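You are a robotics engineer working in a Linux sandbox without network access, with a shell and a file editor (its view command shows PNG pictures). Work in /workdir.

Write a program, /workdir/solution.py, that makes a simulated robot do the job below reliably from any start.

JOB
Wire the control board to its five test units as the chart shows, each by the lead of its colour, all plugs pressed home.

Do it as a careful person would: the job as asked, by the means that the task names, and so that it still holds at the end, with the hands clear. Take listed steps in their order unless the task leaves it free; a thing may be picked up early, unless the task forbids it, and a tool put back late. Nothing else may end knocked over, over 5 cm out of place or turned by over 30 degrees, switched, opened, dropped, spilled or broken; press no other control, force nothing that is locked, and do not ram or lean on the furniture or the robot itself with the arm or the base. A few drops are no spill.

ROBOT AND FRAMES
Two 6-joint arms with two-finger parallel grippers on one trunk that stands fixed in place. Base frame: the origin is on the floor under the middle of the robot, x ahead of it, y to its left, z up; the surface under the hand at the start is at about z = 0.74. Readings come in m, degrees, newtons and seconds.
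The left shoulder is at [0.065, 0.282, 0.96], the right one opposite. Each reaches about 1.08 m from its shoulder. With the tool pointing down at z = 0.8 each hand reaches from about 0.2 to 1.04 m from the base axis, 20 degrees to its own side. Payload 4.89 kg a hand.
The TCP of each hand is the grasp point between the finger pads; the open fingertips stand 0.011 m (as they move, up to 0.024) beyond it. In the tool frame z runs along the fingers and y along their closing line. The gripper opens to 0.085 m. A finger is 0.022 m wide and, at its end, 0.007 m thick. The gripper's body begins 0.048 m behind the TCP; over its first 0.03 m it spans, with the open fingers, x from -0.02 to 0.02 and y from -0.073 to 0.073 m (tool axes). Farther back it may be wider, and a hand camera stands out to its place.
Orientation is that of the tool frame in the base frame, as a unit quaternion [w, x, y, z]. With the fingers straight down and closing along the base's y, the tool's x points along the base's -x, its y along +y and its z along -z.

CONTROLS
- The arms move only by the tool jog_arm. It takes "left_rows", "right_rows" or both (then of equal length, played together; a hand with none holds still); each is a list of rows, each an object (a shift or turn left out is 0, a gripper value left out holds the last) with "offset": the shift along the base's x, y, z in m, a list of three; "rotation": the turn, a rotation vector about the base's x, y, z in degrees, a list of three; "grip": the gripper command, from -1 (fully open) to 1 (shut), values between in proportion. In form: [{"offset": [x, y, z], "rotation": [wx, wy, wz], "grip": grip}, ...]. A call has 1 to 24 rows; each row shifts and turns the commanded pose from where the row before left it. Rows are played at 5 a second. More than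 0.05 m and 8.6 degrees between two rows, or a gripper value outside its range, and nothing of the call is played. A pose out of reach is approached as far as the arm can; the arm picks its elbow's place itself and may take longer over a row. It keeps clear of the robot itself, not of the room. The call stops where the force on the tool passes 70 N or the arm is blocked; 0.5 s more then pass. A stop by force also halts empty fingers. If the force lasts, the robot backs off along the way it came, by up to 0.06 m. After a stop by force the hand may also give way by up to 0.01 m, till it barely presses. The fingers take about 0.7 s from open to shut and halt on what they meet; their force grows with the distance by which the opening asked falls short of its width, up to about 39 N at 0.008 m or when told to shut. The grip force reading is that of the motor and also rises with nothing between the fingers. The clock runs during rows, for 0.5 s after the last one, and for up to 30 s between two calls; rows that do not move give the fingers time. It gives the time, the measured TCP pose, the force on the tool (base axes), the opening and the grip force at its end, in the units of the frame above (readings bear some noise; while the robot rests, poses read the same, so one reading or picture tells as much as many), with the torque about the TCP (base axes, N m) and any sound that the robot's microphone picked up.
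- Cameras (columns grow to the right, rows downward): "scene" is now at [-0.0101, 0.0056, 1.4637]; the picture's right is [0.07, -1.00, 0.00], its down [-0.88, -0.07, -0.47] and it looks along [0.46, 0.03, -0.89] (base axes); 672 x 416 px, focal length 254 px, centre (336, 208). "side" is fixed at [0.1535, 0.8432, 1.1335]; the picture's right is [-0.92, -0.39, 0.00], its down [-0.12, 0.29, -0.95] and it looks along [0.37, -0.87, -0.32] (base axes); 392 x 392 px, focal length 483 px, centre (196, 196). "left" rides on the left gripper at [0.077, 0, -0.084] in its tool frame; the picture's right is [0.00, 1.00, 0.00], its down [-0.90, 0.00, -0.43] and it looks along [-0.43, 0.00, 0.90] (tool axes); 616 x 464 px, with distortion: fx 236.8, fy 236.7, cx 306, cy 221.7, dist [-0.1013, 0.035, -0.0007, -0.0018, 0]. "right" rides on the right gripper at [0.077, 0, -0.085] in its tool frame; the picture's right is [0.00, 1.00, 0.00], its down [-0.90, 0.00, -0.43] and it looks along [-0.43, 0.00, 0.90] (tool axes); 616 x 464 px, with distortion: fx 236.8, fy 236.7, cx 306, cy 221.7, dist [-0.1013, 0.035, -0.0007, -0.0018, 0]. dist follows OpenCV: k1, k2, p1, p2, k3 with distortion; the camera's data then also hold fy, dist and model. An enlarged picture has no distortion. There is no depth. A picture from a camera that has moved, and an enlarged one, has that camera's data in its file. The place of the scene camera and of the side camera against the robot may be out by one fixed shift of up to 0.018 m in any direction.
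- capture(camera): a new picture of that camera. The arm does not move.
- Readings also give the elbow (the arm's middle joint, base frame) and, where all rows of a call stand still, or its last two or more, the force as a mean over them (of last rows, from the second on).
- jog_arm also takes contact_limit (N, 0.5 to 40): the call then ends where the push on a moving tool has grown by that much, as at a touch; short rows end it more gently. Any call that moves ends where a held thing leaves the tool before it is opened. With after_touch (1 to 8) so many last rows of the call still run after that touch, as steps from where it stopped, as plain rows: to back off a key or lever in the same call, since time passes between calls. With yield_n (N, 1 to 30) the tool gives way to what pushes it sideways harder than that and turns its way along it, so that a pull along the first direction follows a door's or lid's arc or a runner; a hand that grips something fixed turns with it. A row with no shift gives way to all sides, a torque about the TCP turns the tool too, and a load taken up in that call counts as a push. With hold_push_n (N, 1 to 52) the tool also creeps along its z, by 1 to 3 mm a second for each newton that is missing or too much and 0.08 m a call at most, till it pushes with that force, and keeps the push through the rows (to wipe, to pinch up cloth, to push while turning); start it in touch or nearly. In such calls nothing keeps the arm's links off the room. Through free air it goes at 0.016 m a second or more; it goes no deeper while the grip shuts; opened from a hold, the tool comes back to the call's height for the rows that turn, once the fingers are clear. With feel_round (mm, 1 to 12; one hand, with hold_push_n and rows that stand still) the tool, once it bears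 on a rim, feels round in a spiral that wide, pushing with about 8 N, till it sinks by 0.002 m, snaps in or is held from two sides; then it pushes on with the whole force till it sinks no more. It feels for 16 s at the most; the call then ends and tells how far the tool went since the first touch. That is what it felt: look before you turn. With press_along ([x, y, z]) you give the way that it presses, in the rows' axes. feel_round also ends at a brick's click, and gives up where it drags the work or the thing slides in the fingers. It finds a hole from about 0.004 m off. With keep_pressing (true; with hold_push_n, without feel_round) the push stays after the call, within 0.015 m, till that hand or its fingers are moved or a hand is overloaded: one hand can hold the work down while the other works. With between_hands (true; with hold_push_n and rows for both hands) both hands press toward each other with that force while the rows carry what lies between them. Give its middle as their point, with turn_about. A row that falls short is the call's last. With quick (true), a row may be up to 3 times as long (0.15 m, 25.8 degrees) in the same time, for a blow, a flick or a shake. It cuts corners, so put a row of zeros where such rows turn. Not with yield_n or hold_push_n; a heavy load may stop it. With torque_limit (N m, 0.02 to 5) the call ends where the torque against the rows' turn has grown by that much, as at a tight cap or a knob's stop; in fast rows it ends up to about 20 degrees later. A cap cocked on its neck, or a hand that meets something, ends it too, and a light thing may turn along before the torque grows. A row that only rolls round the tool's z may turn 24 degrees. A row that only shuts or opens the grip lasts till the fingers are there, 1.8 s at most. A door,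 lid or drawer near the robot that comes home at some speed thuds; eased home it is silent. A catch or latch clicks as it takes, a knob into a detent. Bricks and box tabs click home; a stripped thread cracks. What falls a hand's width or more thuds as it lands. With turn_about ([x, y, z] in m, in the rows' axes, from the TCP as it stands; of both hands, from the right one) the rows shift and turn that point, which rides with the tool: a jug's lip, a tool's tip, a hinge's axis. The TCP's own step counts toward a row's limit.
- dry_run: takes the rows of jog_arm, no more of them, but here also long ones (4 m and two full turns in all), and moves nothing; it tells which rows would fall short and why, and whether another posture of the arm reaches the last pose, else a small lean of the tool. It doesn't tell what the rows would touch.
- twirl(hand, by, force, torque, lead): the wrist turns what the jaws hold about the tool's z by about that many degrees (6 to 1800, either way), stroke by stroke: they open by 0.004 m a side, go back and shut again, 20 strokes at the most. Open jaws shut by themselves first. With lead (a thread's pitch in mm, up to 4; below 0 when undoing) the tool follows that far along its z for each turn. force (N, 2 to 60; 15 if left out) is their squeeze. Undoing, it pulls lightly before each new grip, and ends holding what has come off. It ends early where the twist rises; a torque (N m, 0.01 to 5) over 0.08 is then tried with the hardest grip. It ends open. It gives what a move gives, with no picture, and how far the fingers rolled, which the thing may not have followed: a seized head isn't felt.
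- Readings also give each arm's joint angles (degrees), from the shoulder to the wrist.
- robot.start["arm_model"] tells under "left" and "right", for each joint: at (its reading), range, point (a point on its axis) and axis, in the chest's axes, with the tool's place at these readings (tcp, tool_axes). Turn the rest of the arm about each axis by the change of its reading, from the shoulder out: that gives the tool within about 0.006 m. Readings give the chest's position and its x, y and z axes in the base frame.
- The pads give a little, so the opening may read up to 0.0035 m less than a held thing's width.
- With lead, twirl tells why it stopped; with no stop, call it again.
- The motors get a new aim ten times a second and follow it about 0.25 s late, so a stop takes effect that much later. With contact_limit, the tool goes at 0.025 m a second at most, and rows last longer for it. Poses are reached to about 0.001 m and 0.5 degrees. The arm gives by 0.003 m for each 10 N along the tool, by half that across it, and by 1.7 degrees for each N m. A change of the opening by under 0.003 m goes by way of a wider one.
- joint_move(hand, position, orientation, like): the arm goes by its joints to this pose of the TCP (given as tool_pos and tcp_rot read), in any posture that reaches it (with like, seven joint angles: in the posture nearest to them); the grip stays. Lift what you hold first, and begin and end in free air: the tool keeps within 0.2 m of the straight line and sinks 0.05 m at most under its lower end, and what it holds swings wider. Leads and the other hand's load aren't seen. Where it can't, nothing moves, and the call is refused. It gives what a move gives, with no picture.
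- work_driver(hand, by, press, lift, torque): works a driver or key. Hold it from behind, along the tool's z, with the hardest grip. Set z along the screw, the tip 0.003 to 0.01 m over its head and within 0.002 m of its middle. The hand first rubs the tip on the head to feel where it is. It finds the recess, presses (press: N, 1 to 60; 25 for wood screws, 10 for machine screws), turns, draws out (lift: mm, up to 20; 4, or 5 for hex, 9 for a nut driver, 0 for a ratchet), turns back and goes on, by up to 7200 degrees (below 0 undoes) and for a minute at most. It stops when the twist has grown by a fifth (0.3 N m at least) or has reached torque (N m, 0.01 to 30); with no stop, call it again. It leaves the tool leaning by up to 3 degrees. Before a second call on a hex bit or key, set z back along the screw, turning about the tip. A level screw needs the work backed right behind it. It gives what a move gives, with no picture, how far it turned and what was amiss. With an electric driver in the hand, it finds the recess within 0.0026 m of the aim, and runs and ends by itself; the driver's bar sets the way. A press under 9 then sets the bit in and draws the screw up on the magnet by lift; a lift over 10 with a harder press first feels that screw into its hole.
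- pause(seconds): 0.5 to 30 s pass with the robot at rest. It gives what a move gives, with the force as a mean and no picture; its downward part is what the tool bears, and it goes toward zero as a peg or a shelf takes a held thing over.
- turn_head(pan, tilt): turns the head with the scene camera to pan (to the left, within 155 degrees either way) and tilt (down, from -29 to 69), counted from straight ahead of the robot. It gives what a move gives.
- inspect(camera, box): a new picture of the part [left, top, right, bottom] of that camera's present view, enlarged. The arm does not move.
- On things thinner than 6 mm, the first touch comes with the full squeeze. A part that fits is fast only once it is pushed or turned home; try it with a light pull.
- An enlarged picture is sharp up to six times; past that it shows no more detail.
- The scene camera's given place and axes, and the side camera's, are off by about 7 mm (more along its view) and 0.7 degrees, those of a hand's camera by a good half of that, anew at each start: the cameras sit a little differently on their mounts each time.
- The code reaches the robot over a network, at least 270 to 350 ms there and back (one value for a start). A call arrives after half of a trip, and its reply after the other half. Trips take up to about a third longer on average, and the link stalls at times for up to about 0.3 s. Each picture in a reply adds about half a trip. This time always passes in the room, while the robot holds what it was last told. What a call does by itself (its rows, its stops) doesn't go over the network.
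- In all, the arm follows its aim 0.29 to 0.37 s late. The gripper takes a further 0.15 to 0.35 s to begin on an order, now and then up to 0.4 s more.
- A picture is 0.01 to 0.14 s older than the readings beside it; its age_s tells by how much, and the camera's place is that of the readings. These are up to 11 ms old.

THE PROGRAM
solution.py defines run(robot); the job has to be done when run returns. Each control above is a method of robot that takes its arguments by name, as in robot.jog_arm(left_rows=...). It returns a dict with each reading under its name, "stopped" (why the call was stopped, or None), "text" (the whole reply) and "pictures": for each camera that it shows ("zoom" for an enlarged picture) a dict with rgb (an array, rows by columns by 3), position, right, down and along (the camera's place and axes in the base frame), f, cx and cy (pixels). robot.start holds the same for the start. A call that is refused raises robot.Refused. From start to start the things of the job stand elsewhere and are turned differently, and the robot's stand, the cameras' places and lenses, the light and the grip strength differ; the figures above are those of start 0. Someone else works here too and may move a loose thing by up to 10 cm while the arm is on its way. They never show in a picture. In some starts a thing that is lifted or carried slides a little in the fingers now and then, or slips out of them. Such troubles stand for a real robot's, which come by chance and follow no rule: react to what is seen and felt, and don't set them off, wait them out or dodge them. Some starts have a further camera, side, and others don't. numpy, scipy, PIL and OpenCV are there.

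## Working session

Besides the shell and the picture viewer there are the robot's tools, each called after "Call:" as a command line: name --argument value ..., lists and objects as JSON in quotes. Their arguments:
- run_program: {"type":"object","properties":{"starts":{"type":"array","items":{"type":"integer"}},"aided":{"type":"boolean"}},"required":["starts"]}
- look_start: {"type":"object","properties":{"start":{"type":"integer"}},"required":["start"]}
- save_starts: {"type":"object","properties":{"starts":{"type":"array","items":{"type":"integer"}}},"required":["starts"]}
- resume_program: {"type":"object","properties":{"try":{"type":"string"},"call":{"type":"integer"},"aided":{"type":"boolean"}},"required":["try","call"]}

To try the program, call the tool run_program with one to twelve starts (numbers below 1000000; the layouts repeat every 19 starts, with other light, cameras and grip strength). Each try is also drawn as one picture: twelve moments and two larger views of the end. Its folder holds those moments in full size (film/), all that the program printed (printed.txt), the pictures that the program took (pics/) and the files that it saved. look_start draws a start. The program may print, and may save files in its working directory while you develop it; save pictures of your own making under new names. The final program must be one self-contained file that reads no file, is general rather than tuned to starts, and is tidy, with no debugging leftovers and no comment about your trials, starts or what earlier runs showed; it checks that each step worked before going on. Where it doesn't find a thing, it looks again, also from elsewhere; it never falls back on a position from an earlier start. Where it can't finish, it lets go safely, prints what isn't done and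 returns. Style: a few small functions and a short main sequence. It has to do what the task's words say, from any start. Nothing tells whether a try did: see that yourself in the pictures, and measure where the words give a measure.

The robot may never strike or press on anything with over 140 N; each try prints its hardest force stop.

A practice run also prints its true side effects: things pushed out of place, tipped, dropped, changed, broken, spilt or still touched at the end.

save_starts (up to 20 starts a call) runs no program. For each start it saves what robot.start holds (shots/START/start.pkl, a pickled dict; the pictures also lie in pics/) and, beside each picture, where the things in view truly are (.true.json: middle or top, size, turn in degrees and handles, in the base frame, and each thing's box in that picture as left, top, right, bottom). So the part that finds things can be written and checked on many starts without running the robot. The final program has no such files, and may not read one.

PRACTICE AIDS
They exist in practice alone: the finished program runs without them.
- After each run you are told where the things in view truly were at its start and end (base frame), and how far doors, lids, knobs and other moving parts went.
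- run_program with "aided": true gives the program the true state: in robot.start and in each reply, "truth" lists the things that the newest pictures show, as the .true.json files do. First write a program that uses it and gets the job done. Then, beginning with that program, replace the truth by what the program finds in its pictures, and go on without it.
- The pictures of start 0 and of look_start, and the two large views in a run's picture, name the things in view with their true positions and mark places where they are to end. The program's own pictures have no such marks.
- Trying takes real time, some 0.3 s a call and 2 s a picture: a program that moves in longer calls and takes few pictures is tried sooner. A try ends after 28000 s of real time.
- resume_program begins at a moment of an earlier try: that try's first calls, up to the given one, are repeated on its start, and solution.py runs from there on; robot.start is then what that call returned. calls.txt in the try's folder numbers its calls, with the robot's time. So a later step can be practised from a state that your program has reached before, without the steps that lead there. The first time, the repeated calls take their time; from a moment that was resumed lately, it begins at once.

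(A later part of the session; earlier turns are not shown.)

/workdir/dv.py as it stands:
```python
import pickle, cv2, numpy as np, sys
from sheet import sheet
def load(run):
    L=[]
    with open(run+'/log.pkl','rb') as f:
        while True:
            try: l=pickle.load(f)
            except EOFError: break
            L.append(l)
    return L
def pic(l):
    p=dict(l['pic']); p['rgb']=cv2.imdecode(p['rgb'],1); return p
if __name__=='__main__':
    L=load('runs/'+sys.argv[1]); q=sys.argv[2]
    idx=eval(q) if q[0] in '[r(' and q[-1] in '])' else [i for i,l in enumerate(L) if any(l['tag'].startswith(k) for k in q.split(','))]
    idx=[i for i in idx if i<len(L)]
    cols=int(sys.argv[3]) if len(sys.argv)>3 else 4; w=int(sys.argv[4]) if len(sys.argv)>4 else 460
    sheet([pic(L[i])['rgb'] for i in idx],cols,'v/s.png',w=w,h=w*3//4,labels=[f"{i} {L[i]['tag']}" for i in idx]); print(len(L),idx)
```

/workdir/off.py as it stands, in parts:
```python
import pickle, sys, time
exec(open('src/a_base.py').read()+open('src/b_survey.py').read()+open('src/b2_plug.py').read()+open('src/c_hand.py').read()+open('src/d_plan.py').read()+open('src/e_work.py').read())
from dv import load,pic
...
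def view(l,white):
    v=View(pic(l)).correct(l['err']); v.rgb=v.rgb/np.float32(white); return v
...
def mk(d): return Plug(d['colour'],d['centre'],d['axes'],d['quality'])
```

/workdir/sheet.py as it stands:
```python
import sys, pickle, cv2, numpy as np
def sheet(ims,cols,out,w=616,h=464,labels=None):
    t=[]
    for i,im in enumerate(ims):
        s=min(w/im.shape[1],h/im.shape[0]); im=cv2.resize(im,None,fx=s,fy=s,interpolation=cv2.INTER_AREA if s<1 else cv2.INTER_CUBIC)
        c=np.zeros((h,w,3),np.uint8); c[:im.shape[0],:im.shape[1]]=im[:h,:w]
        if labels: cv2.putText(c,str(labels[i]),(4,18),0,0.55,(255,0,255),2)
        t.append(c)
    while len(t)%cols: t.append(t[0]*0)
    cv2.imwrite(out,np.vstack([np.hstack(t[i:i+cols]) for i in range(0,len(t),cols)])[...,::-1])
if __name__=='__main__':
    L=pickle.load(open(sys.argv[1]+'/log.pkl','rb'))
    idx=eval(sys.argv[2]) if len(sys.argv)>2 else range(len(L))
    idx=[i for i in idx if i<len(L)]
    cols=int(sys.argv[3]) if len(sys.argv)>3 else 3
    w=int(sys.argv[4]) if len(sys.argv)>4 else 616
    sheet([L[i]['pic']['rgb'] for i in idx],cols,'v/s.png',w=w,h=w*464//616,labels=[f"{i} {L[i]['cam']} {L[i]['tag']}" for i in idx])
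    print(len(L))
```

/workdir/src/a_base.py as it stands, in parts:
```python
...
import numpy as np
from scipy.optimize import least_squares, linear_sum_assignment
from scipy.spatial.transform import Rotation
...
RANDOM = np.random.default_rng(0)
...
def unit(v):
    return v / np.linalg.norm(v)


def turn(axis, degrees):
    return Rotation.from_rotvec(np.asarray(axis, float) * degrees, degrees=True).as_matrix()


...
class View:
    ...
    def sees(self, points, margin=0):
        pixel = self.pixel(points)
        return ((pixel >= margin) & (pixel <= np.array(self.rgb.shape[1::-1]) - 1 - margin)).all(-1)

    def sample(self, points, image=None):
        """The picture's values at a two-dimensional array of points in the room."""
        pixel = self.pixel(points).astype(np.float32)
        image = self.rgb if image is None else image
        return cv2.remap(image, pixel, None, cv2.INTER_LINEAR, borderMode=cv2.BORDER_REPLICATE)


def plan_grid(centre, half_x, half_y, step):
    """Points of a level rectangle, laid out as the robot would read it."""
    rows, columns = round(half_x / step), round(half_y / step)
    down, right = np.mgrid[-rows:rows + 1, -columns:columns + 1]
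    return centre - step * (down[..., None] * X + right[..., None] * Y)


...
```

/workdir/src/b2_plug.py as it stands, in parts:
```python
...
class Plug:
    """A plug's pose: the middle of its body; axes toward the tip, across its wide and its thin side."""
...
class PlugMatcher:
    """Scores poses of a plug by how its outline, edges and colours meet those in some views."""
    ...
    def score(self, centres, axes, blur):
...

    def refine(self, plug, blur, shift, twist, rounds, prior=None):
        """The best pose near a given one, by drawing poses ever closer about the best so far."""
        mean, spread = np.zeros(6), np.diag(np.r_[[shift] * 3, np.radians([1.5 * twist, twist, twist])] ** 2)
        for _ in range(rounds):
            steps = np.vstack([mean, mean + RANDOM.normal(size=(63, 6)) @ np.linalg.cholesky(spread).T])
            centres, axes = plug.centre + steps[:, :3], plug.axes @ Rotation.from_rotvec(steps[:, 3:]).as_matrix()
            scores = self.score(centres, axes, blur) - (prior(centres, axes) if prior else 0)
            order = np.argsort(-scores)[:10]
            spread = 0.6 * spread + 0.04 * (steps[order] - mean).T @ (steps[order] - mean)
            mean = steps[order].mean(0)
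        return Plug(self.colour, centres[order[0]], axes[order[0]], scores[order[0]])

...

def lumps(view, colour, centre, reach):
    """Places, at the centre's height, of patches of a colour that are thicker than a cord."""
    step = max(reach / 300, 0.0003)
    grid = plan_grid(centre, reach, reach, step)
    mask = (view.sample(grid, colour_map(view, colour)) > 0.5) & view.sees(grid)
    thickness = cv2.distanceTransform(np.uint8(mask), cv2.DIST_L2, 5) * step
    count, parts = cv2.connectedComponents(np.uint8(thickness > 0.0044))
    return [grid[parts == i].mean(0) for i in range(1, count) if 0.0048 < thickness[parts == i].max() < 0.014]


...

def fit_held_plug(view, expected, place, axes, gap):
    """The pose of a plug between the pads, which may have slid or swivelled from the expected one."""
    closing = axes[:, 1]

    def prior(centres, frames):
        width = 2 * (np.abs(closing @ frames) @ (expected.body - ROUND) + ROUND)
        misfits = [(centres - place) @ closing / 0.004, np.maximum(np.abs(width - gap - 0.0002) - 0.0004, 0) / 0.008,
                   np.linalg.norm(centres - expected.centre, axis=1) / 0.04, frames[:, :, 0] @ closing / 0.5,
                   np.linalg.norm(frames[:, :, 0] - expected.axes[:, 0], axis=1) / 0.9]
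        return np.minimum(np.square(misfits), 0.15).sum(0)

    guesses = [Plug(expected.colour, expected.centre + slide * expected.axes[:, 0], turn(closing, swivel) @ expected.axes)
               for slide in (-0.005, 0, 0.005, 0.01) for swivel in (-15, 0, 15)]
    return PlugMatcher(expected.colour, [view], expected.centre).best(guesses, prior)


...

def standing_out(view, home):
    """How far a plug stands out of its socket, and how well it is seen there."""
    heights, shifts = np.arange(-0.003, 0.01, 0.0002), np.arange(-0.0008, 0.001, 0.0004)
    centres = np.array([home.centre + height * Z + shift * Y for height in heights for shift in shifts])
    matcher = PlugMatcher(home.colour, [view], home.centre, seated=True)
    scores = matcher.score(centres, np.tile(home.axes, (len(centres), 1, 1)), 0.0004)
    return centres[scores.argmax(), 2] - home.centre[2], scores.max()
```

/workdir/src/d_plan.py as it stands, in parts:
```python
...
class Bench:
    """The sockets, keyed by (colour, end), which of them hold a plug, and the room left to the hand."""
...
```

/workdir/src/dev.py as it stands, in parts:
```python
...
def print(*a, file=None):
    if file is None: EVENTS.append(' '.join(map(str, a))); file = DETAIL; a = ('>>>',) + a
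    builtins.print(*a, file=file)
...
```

View /workdir/v/s.png

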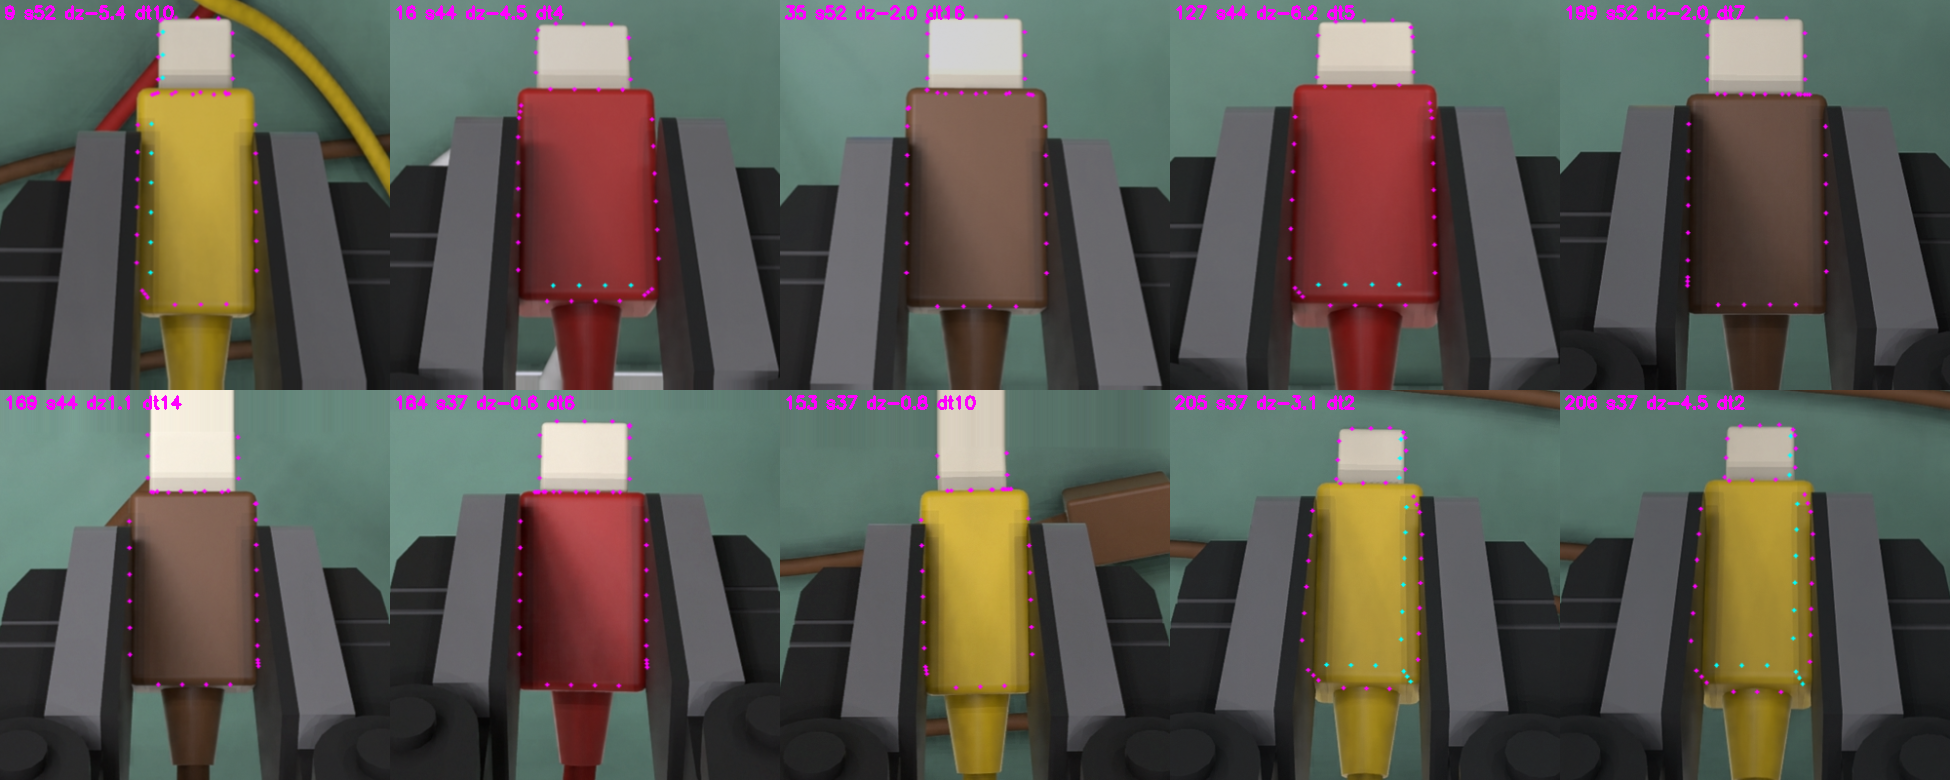

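```bash
cd /workdir; python3 - <<'E'
b=open('src/b2_plug.py').read()
old=b[b.index('    def refine('):b.index('def lumps(')]
new='''    def refine(self, plug, blur, steps_to_pose, rounds, prior):
        """The best pose near a given one, by drawing poses ever closer about the best so far."""
        mean, spread = np.zeros(len(steps_to_pose)), np.eye(len(steps_to_pose))
        for _ in range(rounds):
            steps = np.vstack([mean, mean + RANDOM.normal(size=(63, len(mean))) @ np.linalg.cholesky(spread).T])
            shifts, turns = np.hsplit(steps @ steps_to_pose, 2)
            centres, axes = plug.centre + shifts, Rotation.from_rotvec(turns, degrees=True).as_matrix() @ plug.axes
            scores = self.score(centres, axes, blur) - (prior(centres, axes) if prior else 0)
            order = np.argsort(-scores)[:10]
            spread = 0.6 * spread + 0.04 * (steps[order] - mean).T @ (steps[order] - mean)
            mean = steps[order].mean(0)
        return Plug(self.colour, centres[order[0]], axes[order[0]], scores[order[0]])

    def best(self, guesses, shifts=(X, Y, Z), turns=(X, Y, Z), prior=None):
        """The best pose that the guesses lead to by shifts along and turns about the given axes."""
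        for keep, blur, shift, twist, rounds in ((5, 0.0015, 0.002, 18, 7), (3, 0.0006, 0.001, 9, 12),
                                                 (1, 0.0003, 0.0005, 4, 22)):
            freedom = block_diag(shift * np.array(shifts), twist * np.array(turns))
            guesses = [self.refine(plug, blur, freedom, rounds, prior) for plug in guesses]
            guesses = sorted(guesses, key=lambda plug: -plug.quality)[:keep]
        return guesses[0]


'''
b=b.replace(old,new)
old=b[b.index('def fit_held_plug('):b.index('def standing_out(')]
new='''def fit_held_plug(view, expected, closing):
    """The pose of a plug between the pads, which may have slid or swivelled from the expected one."""
    def prior(centres, frames):
        misfits = [(centres - expected.centre) @ unit(expected.centre - view.place) / PR[0],
                   np.linalg.norm(frames[:, :, 0] - expected.axes[:, 0], axis=1) / PR[1]]
        return PR[2] * np.log1p(np.square(misfits)).sum(0)

    guesses = [Plug(expected.colour, expected.centre + slide * expected.axes[:, 0], turn(closing, swivel) @ expected.axes)
               for slide in (-0.008, -0.003, 0, 0.004, 0.009) for swivel in (-15, 0, 15)]
    return PlugMatcher(expected.colour, [view], expected.centre).best(guesses, turns=[closing], prior=prior)


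def fit_again(view, plug):
    """The pose of a lying plug that may have been nudged since it was measured."""
    guesses = [Plug(plug.colour, plug.centre + shift, plug.axes) for shift in 0.005 * np.array([0 * X, X, -X, Y, -Y])]
    return PlugMatcher(plug.colour, [view], plug.centre).best(guesses, shifts=[X, Y], turns=[Z])


'''
b=b.replace(old,new)
open('src/b2_plug.py','w').write(b)
a=open('src/a_base.py').read()
a=a.replace("from scipy.optimize","from scipy.linalg import block_diag\nfrom scipy.optimize")
open('src/a_base.py','w').write(a)
E
cat > t16.py <<'E'
from off import *
import off
D=pickle.load(open('held.pkl','rb')); off.PR=[1,1,0]
exec(sys.argv[1]); step=int(sys.argv[2]) if len(sys.argv)>2 else 2
def errs(p,d):
    t=d['t']; return np.r_[((p.centre-t['centre'])@p.axes[:,0])*1e3, (p.centre-t['centre'])@np.cross(d['A'][:,1],p.axes[:,0])*1e3, np.degrees(np.arccos(-p.axes[2,0]))-t['tilt'],p.quality]
F=[(j,d) for j,d in enumerate(D) if d['first'] and d['g']<0.017][::step]; M=[]
for j,d in F:
    p=fit_held_plug(view(d['l'],d['W']),mk(d['e']),d['A'][:,1]); M.append(errs(p,d)); d['p']=vars(p)
    if len(sys.argv)>3 and (abs(M[-1][1])>3 or abs(M[-1][2])>6): print(j,d['e']['colour'],d['grip']['slant'],'exp',errs(mk(d['e']),d)[:3],'fit',M[-1])
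M=np.array(M); big=np.array([d['e']['colour'] in('red','brown') for j,d in F]); s52=np.array([d['grip']['slant']>50 for j,d in F])
print(sys.argv[1],'| med',np.median(M,0),'p80',np.percentile(abs(M),80,0)[:3],'p95',np.percentile(abs(M),95,0)[:3],'L',np.median(M[big],0)[:3],'S',np.median(M[~big],0)[:3],'52',np.median(M[s52],0)[:3])
if len(sys.argv)>3: pickle.dump(D,open('held2.pkl','wb'))
E
(timeout 500 python3 t16.py "pass"; timeout 500 python3 t16.py "off.ROUND=0.0012") > /tmp/a.txt 2>&1 & (timeout 500 python3 t16.py "off.PR=[0.002,0.07,0.04]";  timeout 500 python3 t16.py "off.PR=[0.002,0.07,0.1]") > /tmp/b.txt 2>&1; wait; cat /tmp/a.txt /tmp/b.txt
```

```text
pass | med [ 0.9 -2.   3.8  1. ] p80 [ 1.8  5.  16.9] p95 [ 3.1  7.5 22.2] L [ 1.3 -3.4  9.4] S [ 0.8 -1.   2.1] 52 [ 0.5 -2.3 14.9]
off.ROUND=0.0012 | med [ 0.9 -2.5  6.4  1.1] p80 [ 1.7  5.  16.7] p95 [ 2.8  7.4 22.8] L [ 1.1 -2.9  7.9] S [ 0.9 -2.   4.8] 52 [ 0.5 -1.9 11.8]
off.PR=[0.002,0.07,0.04] | med [ 0.6 -0.   0.9  1. ] p80 [1.1 2.  2.9] p95 [1.4 3.1 9.2] L [0.6 0.1 1. ] S [ 0.5 -0.1  0.8] 52 [ 0.4 -0.4  5.4]
off.PR=[0.002,0.07,0.1] | med [0.4 0.1 0.6 0.9] p80 [1.  1.7 3.4] p95 [ 1.4  3.2 12.1] L [0.4 0.2 0.5] S [0.4 0.1 0.6] 52 [ 0.1 -0.5  5.5]
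```

```bash
cd /workdir; cat > plan.py <<'E'
from off import *
# plan views (robot at the bottom) from the overview pairs: python3 plan.py RUN first count
run=sys.argv[1]; L=load('runs/'+run); wiring,W=pickle.load(open(f'runs/{run}/wiring.pkl','rb')); B=Bench(wiring)
ims=[];lab=[];i=0;last=-9
a=int(sys.argv[2]); cnt=int(sys.argv[3]); seen=None
while i<len(L)-1 and len(ims)<cnt:
    if L[i]['tag'].startswith('plug_spots') and L[i+1]['tag'].startswith('plug_spots'):
        P=L[i]['r']['left_tool_pos']
        if L[i]['n']>=a and abs(P[1]-B.middle)<0.03 and P[0]<B.row:
            g=plan_grid(np.array([B.row-0.1,B.middle,0.75]),0.2,0.42,0.0013); im=np.zeros(g.shape,np.float32)
            for j in (i,i+1):
                v=view(L[j],W); m=v.sees(g)&((g[...,1]-P[1])*(1 if j>i else -1)>-0.001); im[m]=v.sample(g)[m]
            ims.append(np.uint8(np.clip(im*190,0,255))); lab.append(f"#{L[i]['n']} {L[i]['tag'][11:]}")
        i+=2
    else: i+=1
sheet(ims,3,'v/s.png',w=647,h=309,labels=lab)
E
python3 plan.py 010_start1 0 9
```

```text
(no output)
```

View /workdir/v/s.png

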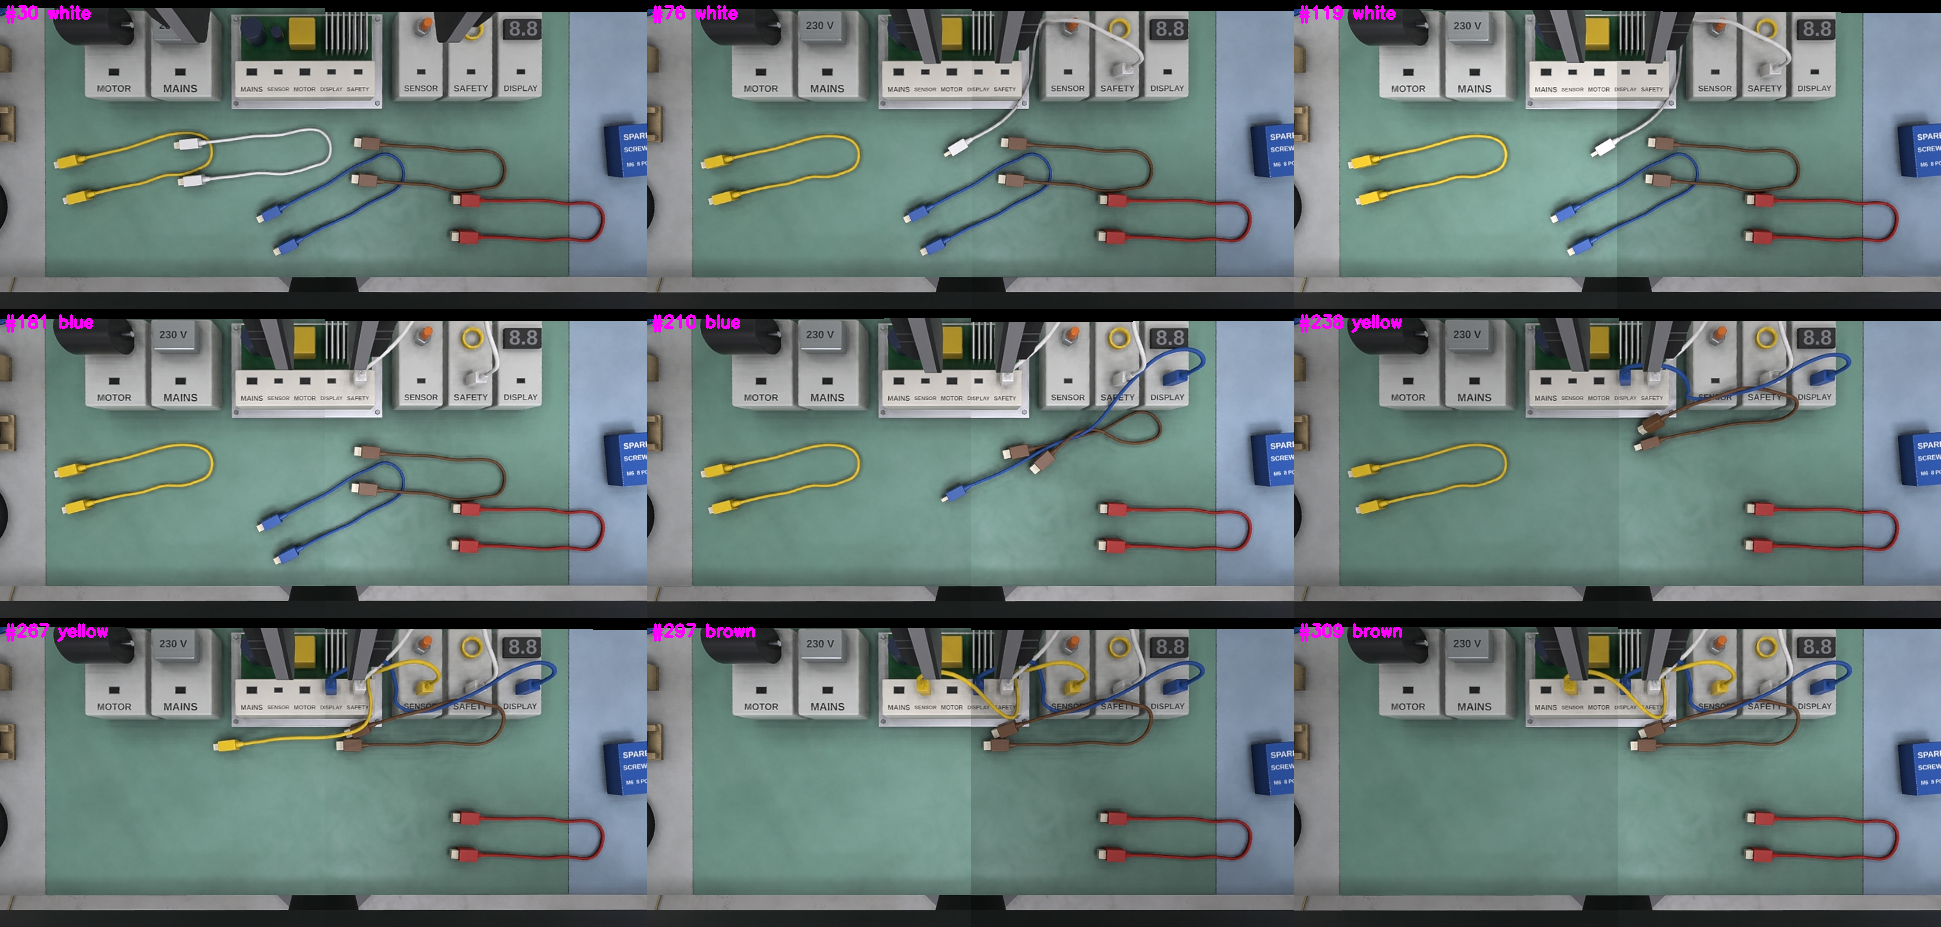

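```bash
cd /workdir; cat > t17.py <<'E'
from off import *
ims=[];lab=[]
for s in (0,2,3,4,5,6,7):
    run=f'010_start{s}'; L=load('runs/'+run); wiring,W=pickle.load(open(f'runs/{run}/wiring.pkl','rb')); B=Bench(wiring)
    i=[k for k,l in enumerate(L) if l['tag'].startswith('plug_spots')][0]; P=L[i]['r']['left_tool_pos']
    g=plan_grid(np.array([B.row-0.155,B.middle+0.0,0.745]),0.125,0.33,0.0007); im=np.zeros(g.shape,np.float32)
    for j in (i,i+1):
        v=view(L[j],W); m=v.sees(g)&((g[...,1]-P[1])*(1 if j>i else -1)>-0.001); im[m]=v.sample(g)[m]
    ims.append(np.uint8(np.clip(im*200,0,255))); lab.append(str(s))
sheet(ims,2,'v/s.png',w=943,h=359,labels=lab)
E
python3 t17.py
```

```text
(no output)
```

View /workdir/v/s.png

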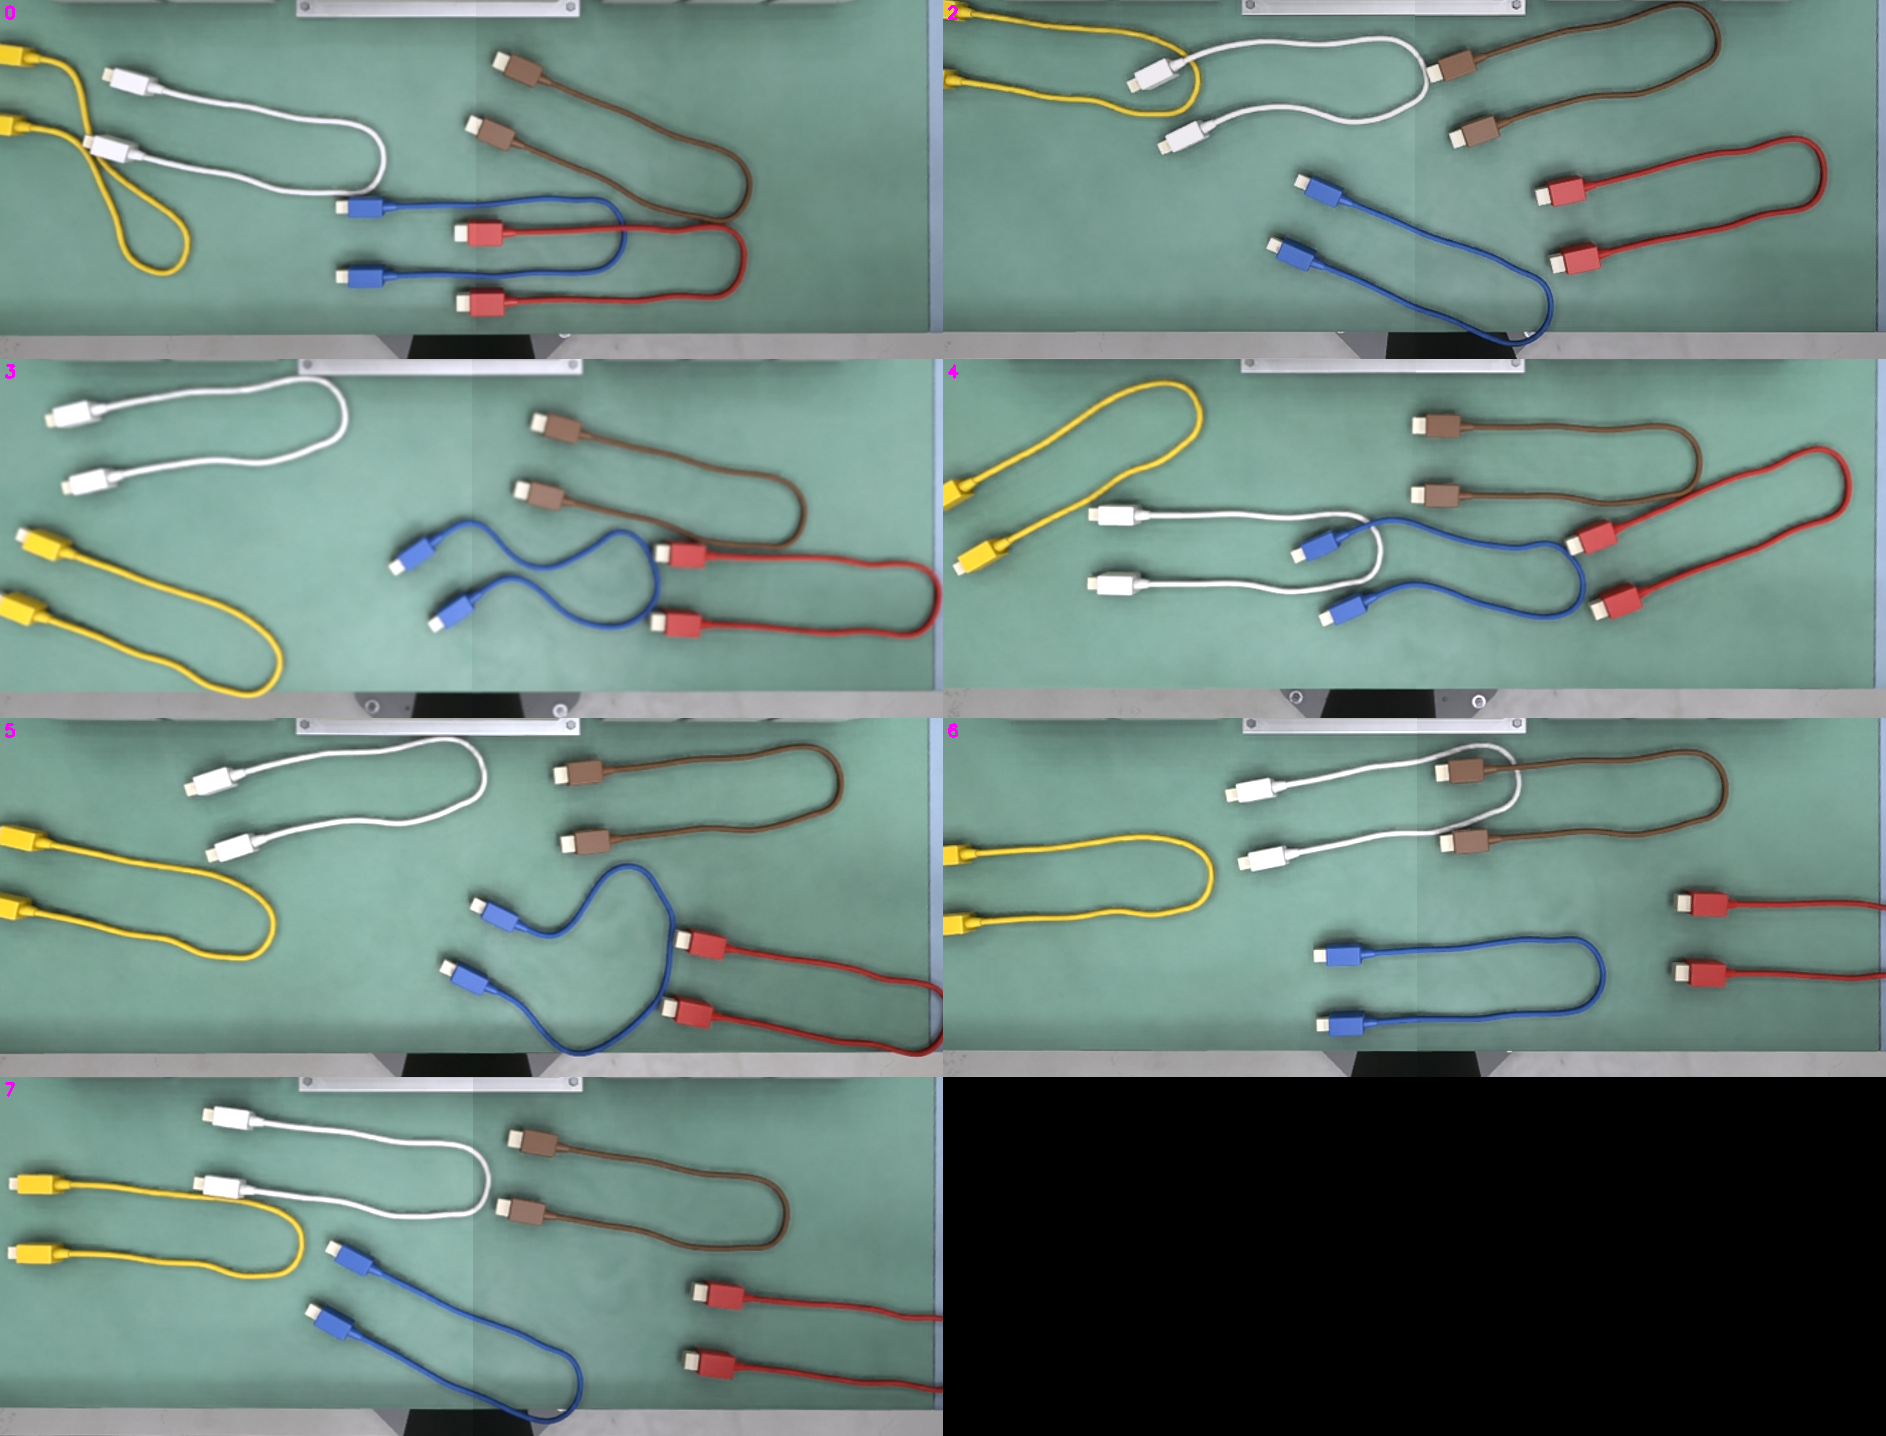

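```bash
cd /workdir; ls; wc -l src/*.py; cat build.sh; cat src/a_base.py
```

```text
__pycache__
build.sh
cal0.pkl
chk.py
chk2.py
dv.py
ev.py
exp.py
exp1.py
held.pkl
ik.py
lib0.py
meas.py
mkheld.py
mont.py
off.py
pics
plan.py
runs
seat.py
sheet.py
shots
solution.py
src
start0
t1.py
t10.py
t11.py
t12.py
t13.py
t14.py
t15.py
t16.py
t17.py
t2.py
t3.py
t4.py
t5.py
t6.py
t7.py
t8.py
t9.py
tri.py
v
  105 src/a_base.py
  193 src/b2_plug.py
  141 src/b_survey.py
  160 src/c_hand.py
  142 src/d_plan.py
   82 src/dev.py
  226 src/e_work.py
   92 src/proto.py
   31 src/reach.py
 1172 total
#!/bin/sh
cd /workdir/src
cat a_base.py b_survey.py b2_plug.py c_hand.py d_plan.py e_work.py $1 > ../solution.py
python3 -m py_compile ../solution.py && wc -l ../solution.py
"""Wire the control board to its five test units as the chart shows."""
from itertools import product

import cv2
import numpy as np
from scipy.linalg import block_diag
from scipy.optimize import least_squares, linear_sum_assignment
from scipy.spatial.transform import Rotation

X, Y, Z = np.eye(3)
TABLE_Z = 0.74            # rough height of the bench; the survey measures it
SOCKET_HEIGHT = 0.037     # socket mouths above the bench
LABEL_BEFORE = 0.024      # a socket's name is printed this far in front of it
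TINTS = {"brown": (0.5, 0.33, 0.22), "red": (0.8, 0.18, 0.16), "yellow": (0.95, 0.8, 0.2),
         "white": (1.0, 1.0, 1.0), "blue": (0.16, 0.32, 0.7)}
# Hue, its tolerance, least and most saturation, least brightness; after white balance.
HUES = {"brown": (26, 15, 0.24, 0.72, 0.1), "red": (358, 12, 0.42, 1.1, 0.1), "yellow": (52, 13, 0.42, 1.1, 0.25),
        "white": (0, 190, -1, 0.15, 0.5), "blue": (218, 16, 0.42, 1.1, 0.15), "blade": (50, 190, -1, 0.17, 0.5)}
# Half sizes of a plug's body and blade: along it, across its wide side, across its thin side.
LARGE = np.array([[0.0117, 0.0078, 0.00633], [0.0044, 0.0056, 0.0035]])
SMALL = np.array([[0.0117, 0.00633, 0.00633], [0.0044, 0.0042, 0.00215]])
SIZES = {"brown": LARGE, "red": LARGE, "yellow": SMALL, "white": SMALL, "blue": SMALL}
ROUND = 0.002             # radius of the body's edges
WIDEST = 0.085            # the gripper's full opening
FINGER_END = 0.0235       # how far the nearly shut fingers reach beyond the TCP
# The hand's cross-sections: distance behind the finger ends, half width, reach beyond the pad, room to keep.
SECTIONS = np.array([[0, 0.011, 0.007, 0.0012], [0.009, 0.011, 0.0105, 0.0015], [0.032, 0.011, 0.012, 0.002],
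                     [0.042, 0.014, 0.032, 0.003], [0.075, 0.02, 0.046, 0.006], [0.105, 0.036, 0.056, 0.01],
                     [0.135, 0.045, 0.04, 0.015], [0.32, 0.06, 0.05, 0.02]])
# Corners of what stands about a socket, from the middle of its mouth.
HOUSING = np.array([[-0.039, -0.036, -0.05], [0.09, 0.036, 0]])
FITTINGS = {"port": np.array([[-0.056, -0.038, -0.05], [0.09, 0.038, -0.028]]),
            "unit": np.array([[0.035, -0.028, -0.05], [0.09, 0.028, 0.044]])}
SEATED = np.array([[-0.0065, -0.008, 0], [0.0065, 0.008, 0.036]])
RANDOM = np.random.default_rng(0)


class Trouble(Exception):
    """A step did not work."""


def unit(v):
    return v / np.linalg.norm(v)


def turn(axis, degrees):
    return Rotation.from_rotvec(np.asarray(axis, float) * degrees, degrees=True).as_matrix()


def tool_axes(yaw, lean, roll=0):
    """Tool pointing down, its fingers swung aside by roll and ahead by lean, then turned by yaw."""
    return turn(Z, yaw) @ turn(Y, -lean) @ turn(X, roll) @ np.diag([-1.0, 1.0, -1.0])


class View:
    """An undistorted picture with the place of its camera."""

    def __init__(self, picture, white=1.0):
        self.rgb = np.float32(picture["rgb"] / white)
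        self.f = picture["f"]
        self.centre = np.array([picture["cx"], picture["cy"]]) - 0.5
        self.place = np.array(picture["position"], float)
        self.axes = np.array([picture[k] for k in ("right", "down", "along")], float).T
        self.given = self.place, self.axes

    def correct(self, error):
        """Apply a mounting error: shift and turn in the camera's axes, shift in the base's."""
        place, axes = self.given
        self.place = place + axes @ error[:3] + error[6:]
        self.axes = axes @ Rotation.from_rotvec(error[3:6]).as_matrix()
        return self

    def pixel(self, points):
        local = (points - self.place) @ self.axes
        return self.centre + self.f * local[..., :2] / np.maximum(local[..., 2:], 1e-3)

    def point(self, pixel, height):
        ray = self.axes @ np.append((np.asarray(pixel) - self.centre) / self.f, 1)
        return self.place + ray * (height - self.place[2]) / ray[2]

    def sees(self, points, margin=0):
        pixel = self.pixel(points)
        return ((pixel >= margin) & (pixel <= np.array(self.rgb.shape[1::-1]) - 1 - margin)).all(-1)

    def sample(self, points, image=None):
        """The picture's values at a two-dimensional array of points in the room."""
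        pixel = self.pixel(points).astype(np.float32)
        image = self.rgb if image is None else image
        return cv2.remap(image, pixel, None, cv2.INTER_LINEAR, borderMode=cv2.BORDER_REPLICATE)


def plan_grid(centre, half_x, half_y, step):
    """Points of a level rectangle, laid out as the robot would read it."""
    rows, columns = round(half_x / step), round(half_y / step)
    down, right = np.mgrid[-rows:rows + 1, -columns:columns + 1]
    return centre - step * (down[..., None] * X + right[..., None] * Y)


def ink(rgb, size):
    """How much darker each pixel is than the surface around it, from 0 to 1."""
    grey = cv2.GaussianBlur(rgb.mean(2), (0, 0), 0.6)
    paper = cv2.morphologyEx(grey, cv2.MORPH_CLOSE, np.ones((size, size), np.uint8))
    return 1 - (grey + 1) / (paper + 1)
```

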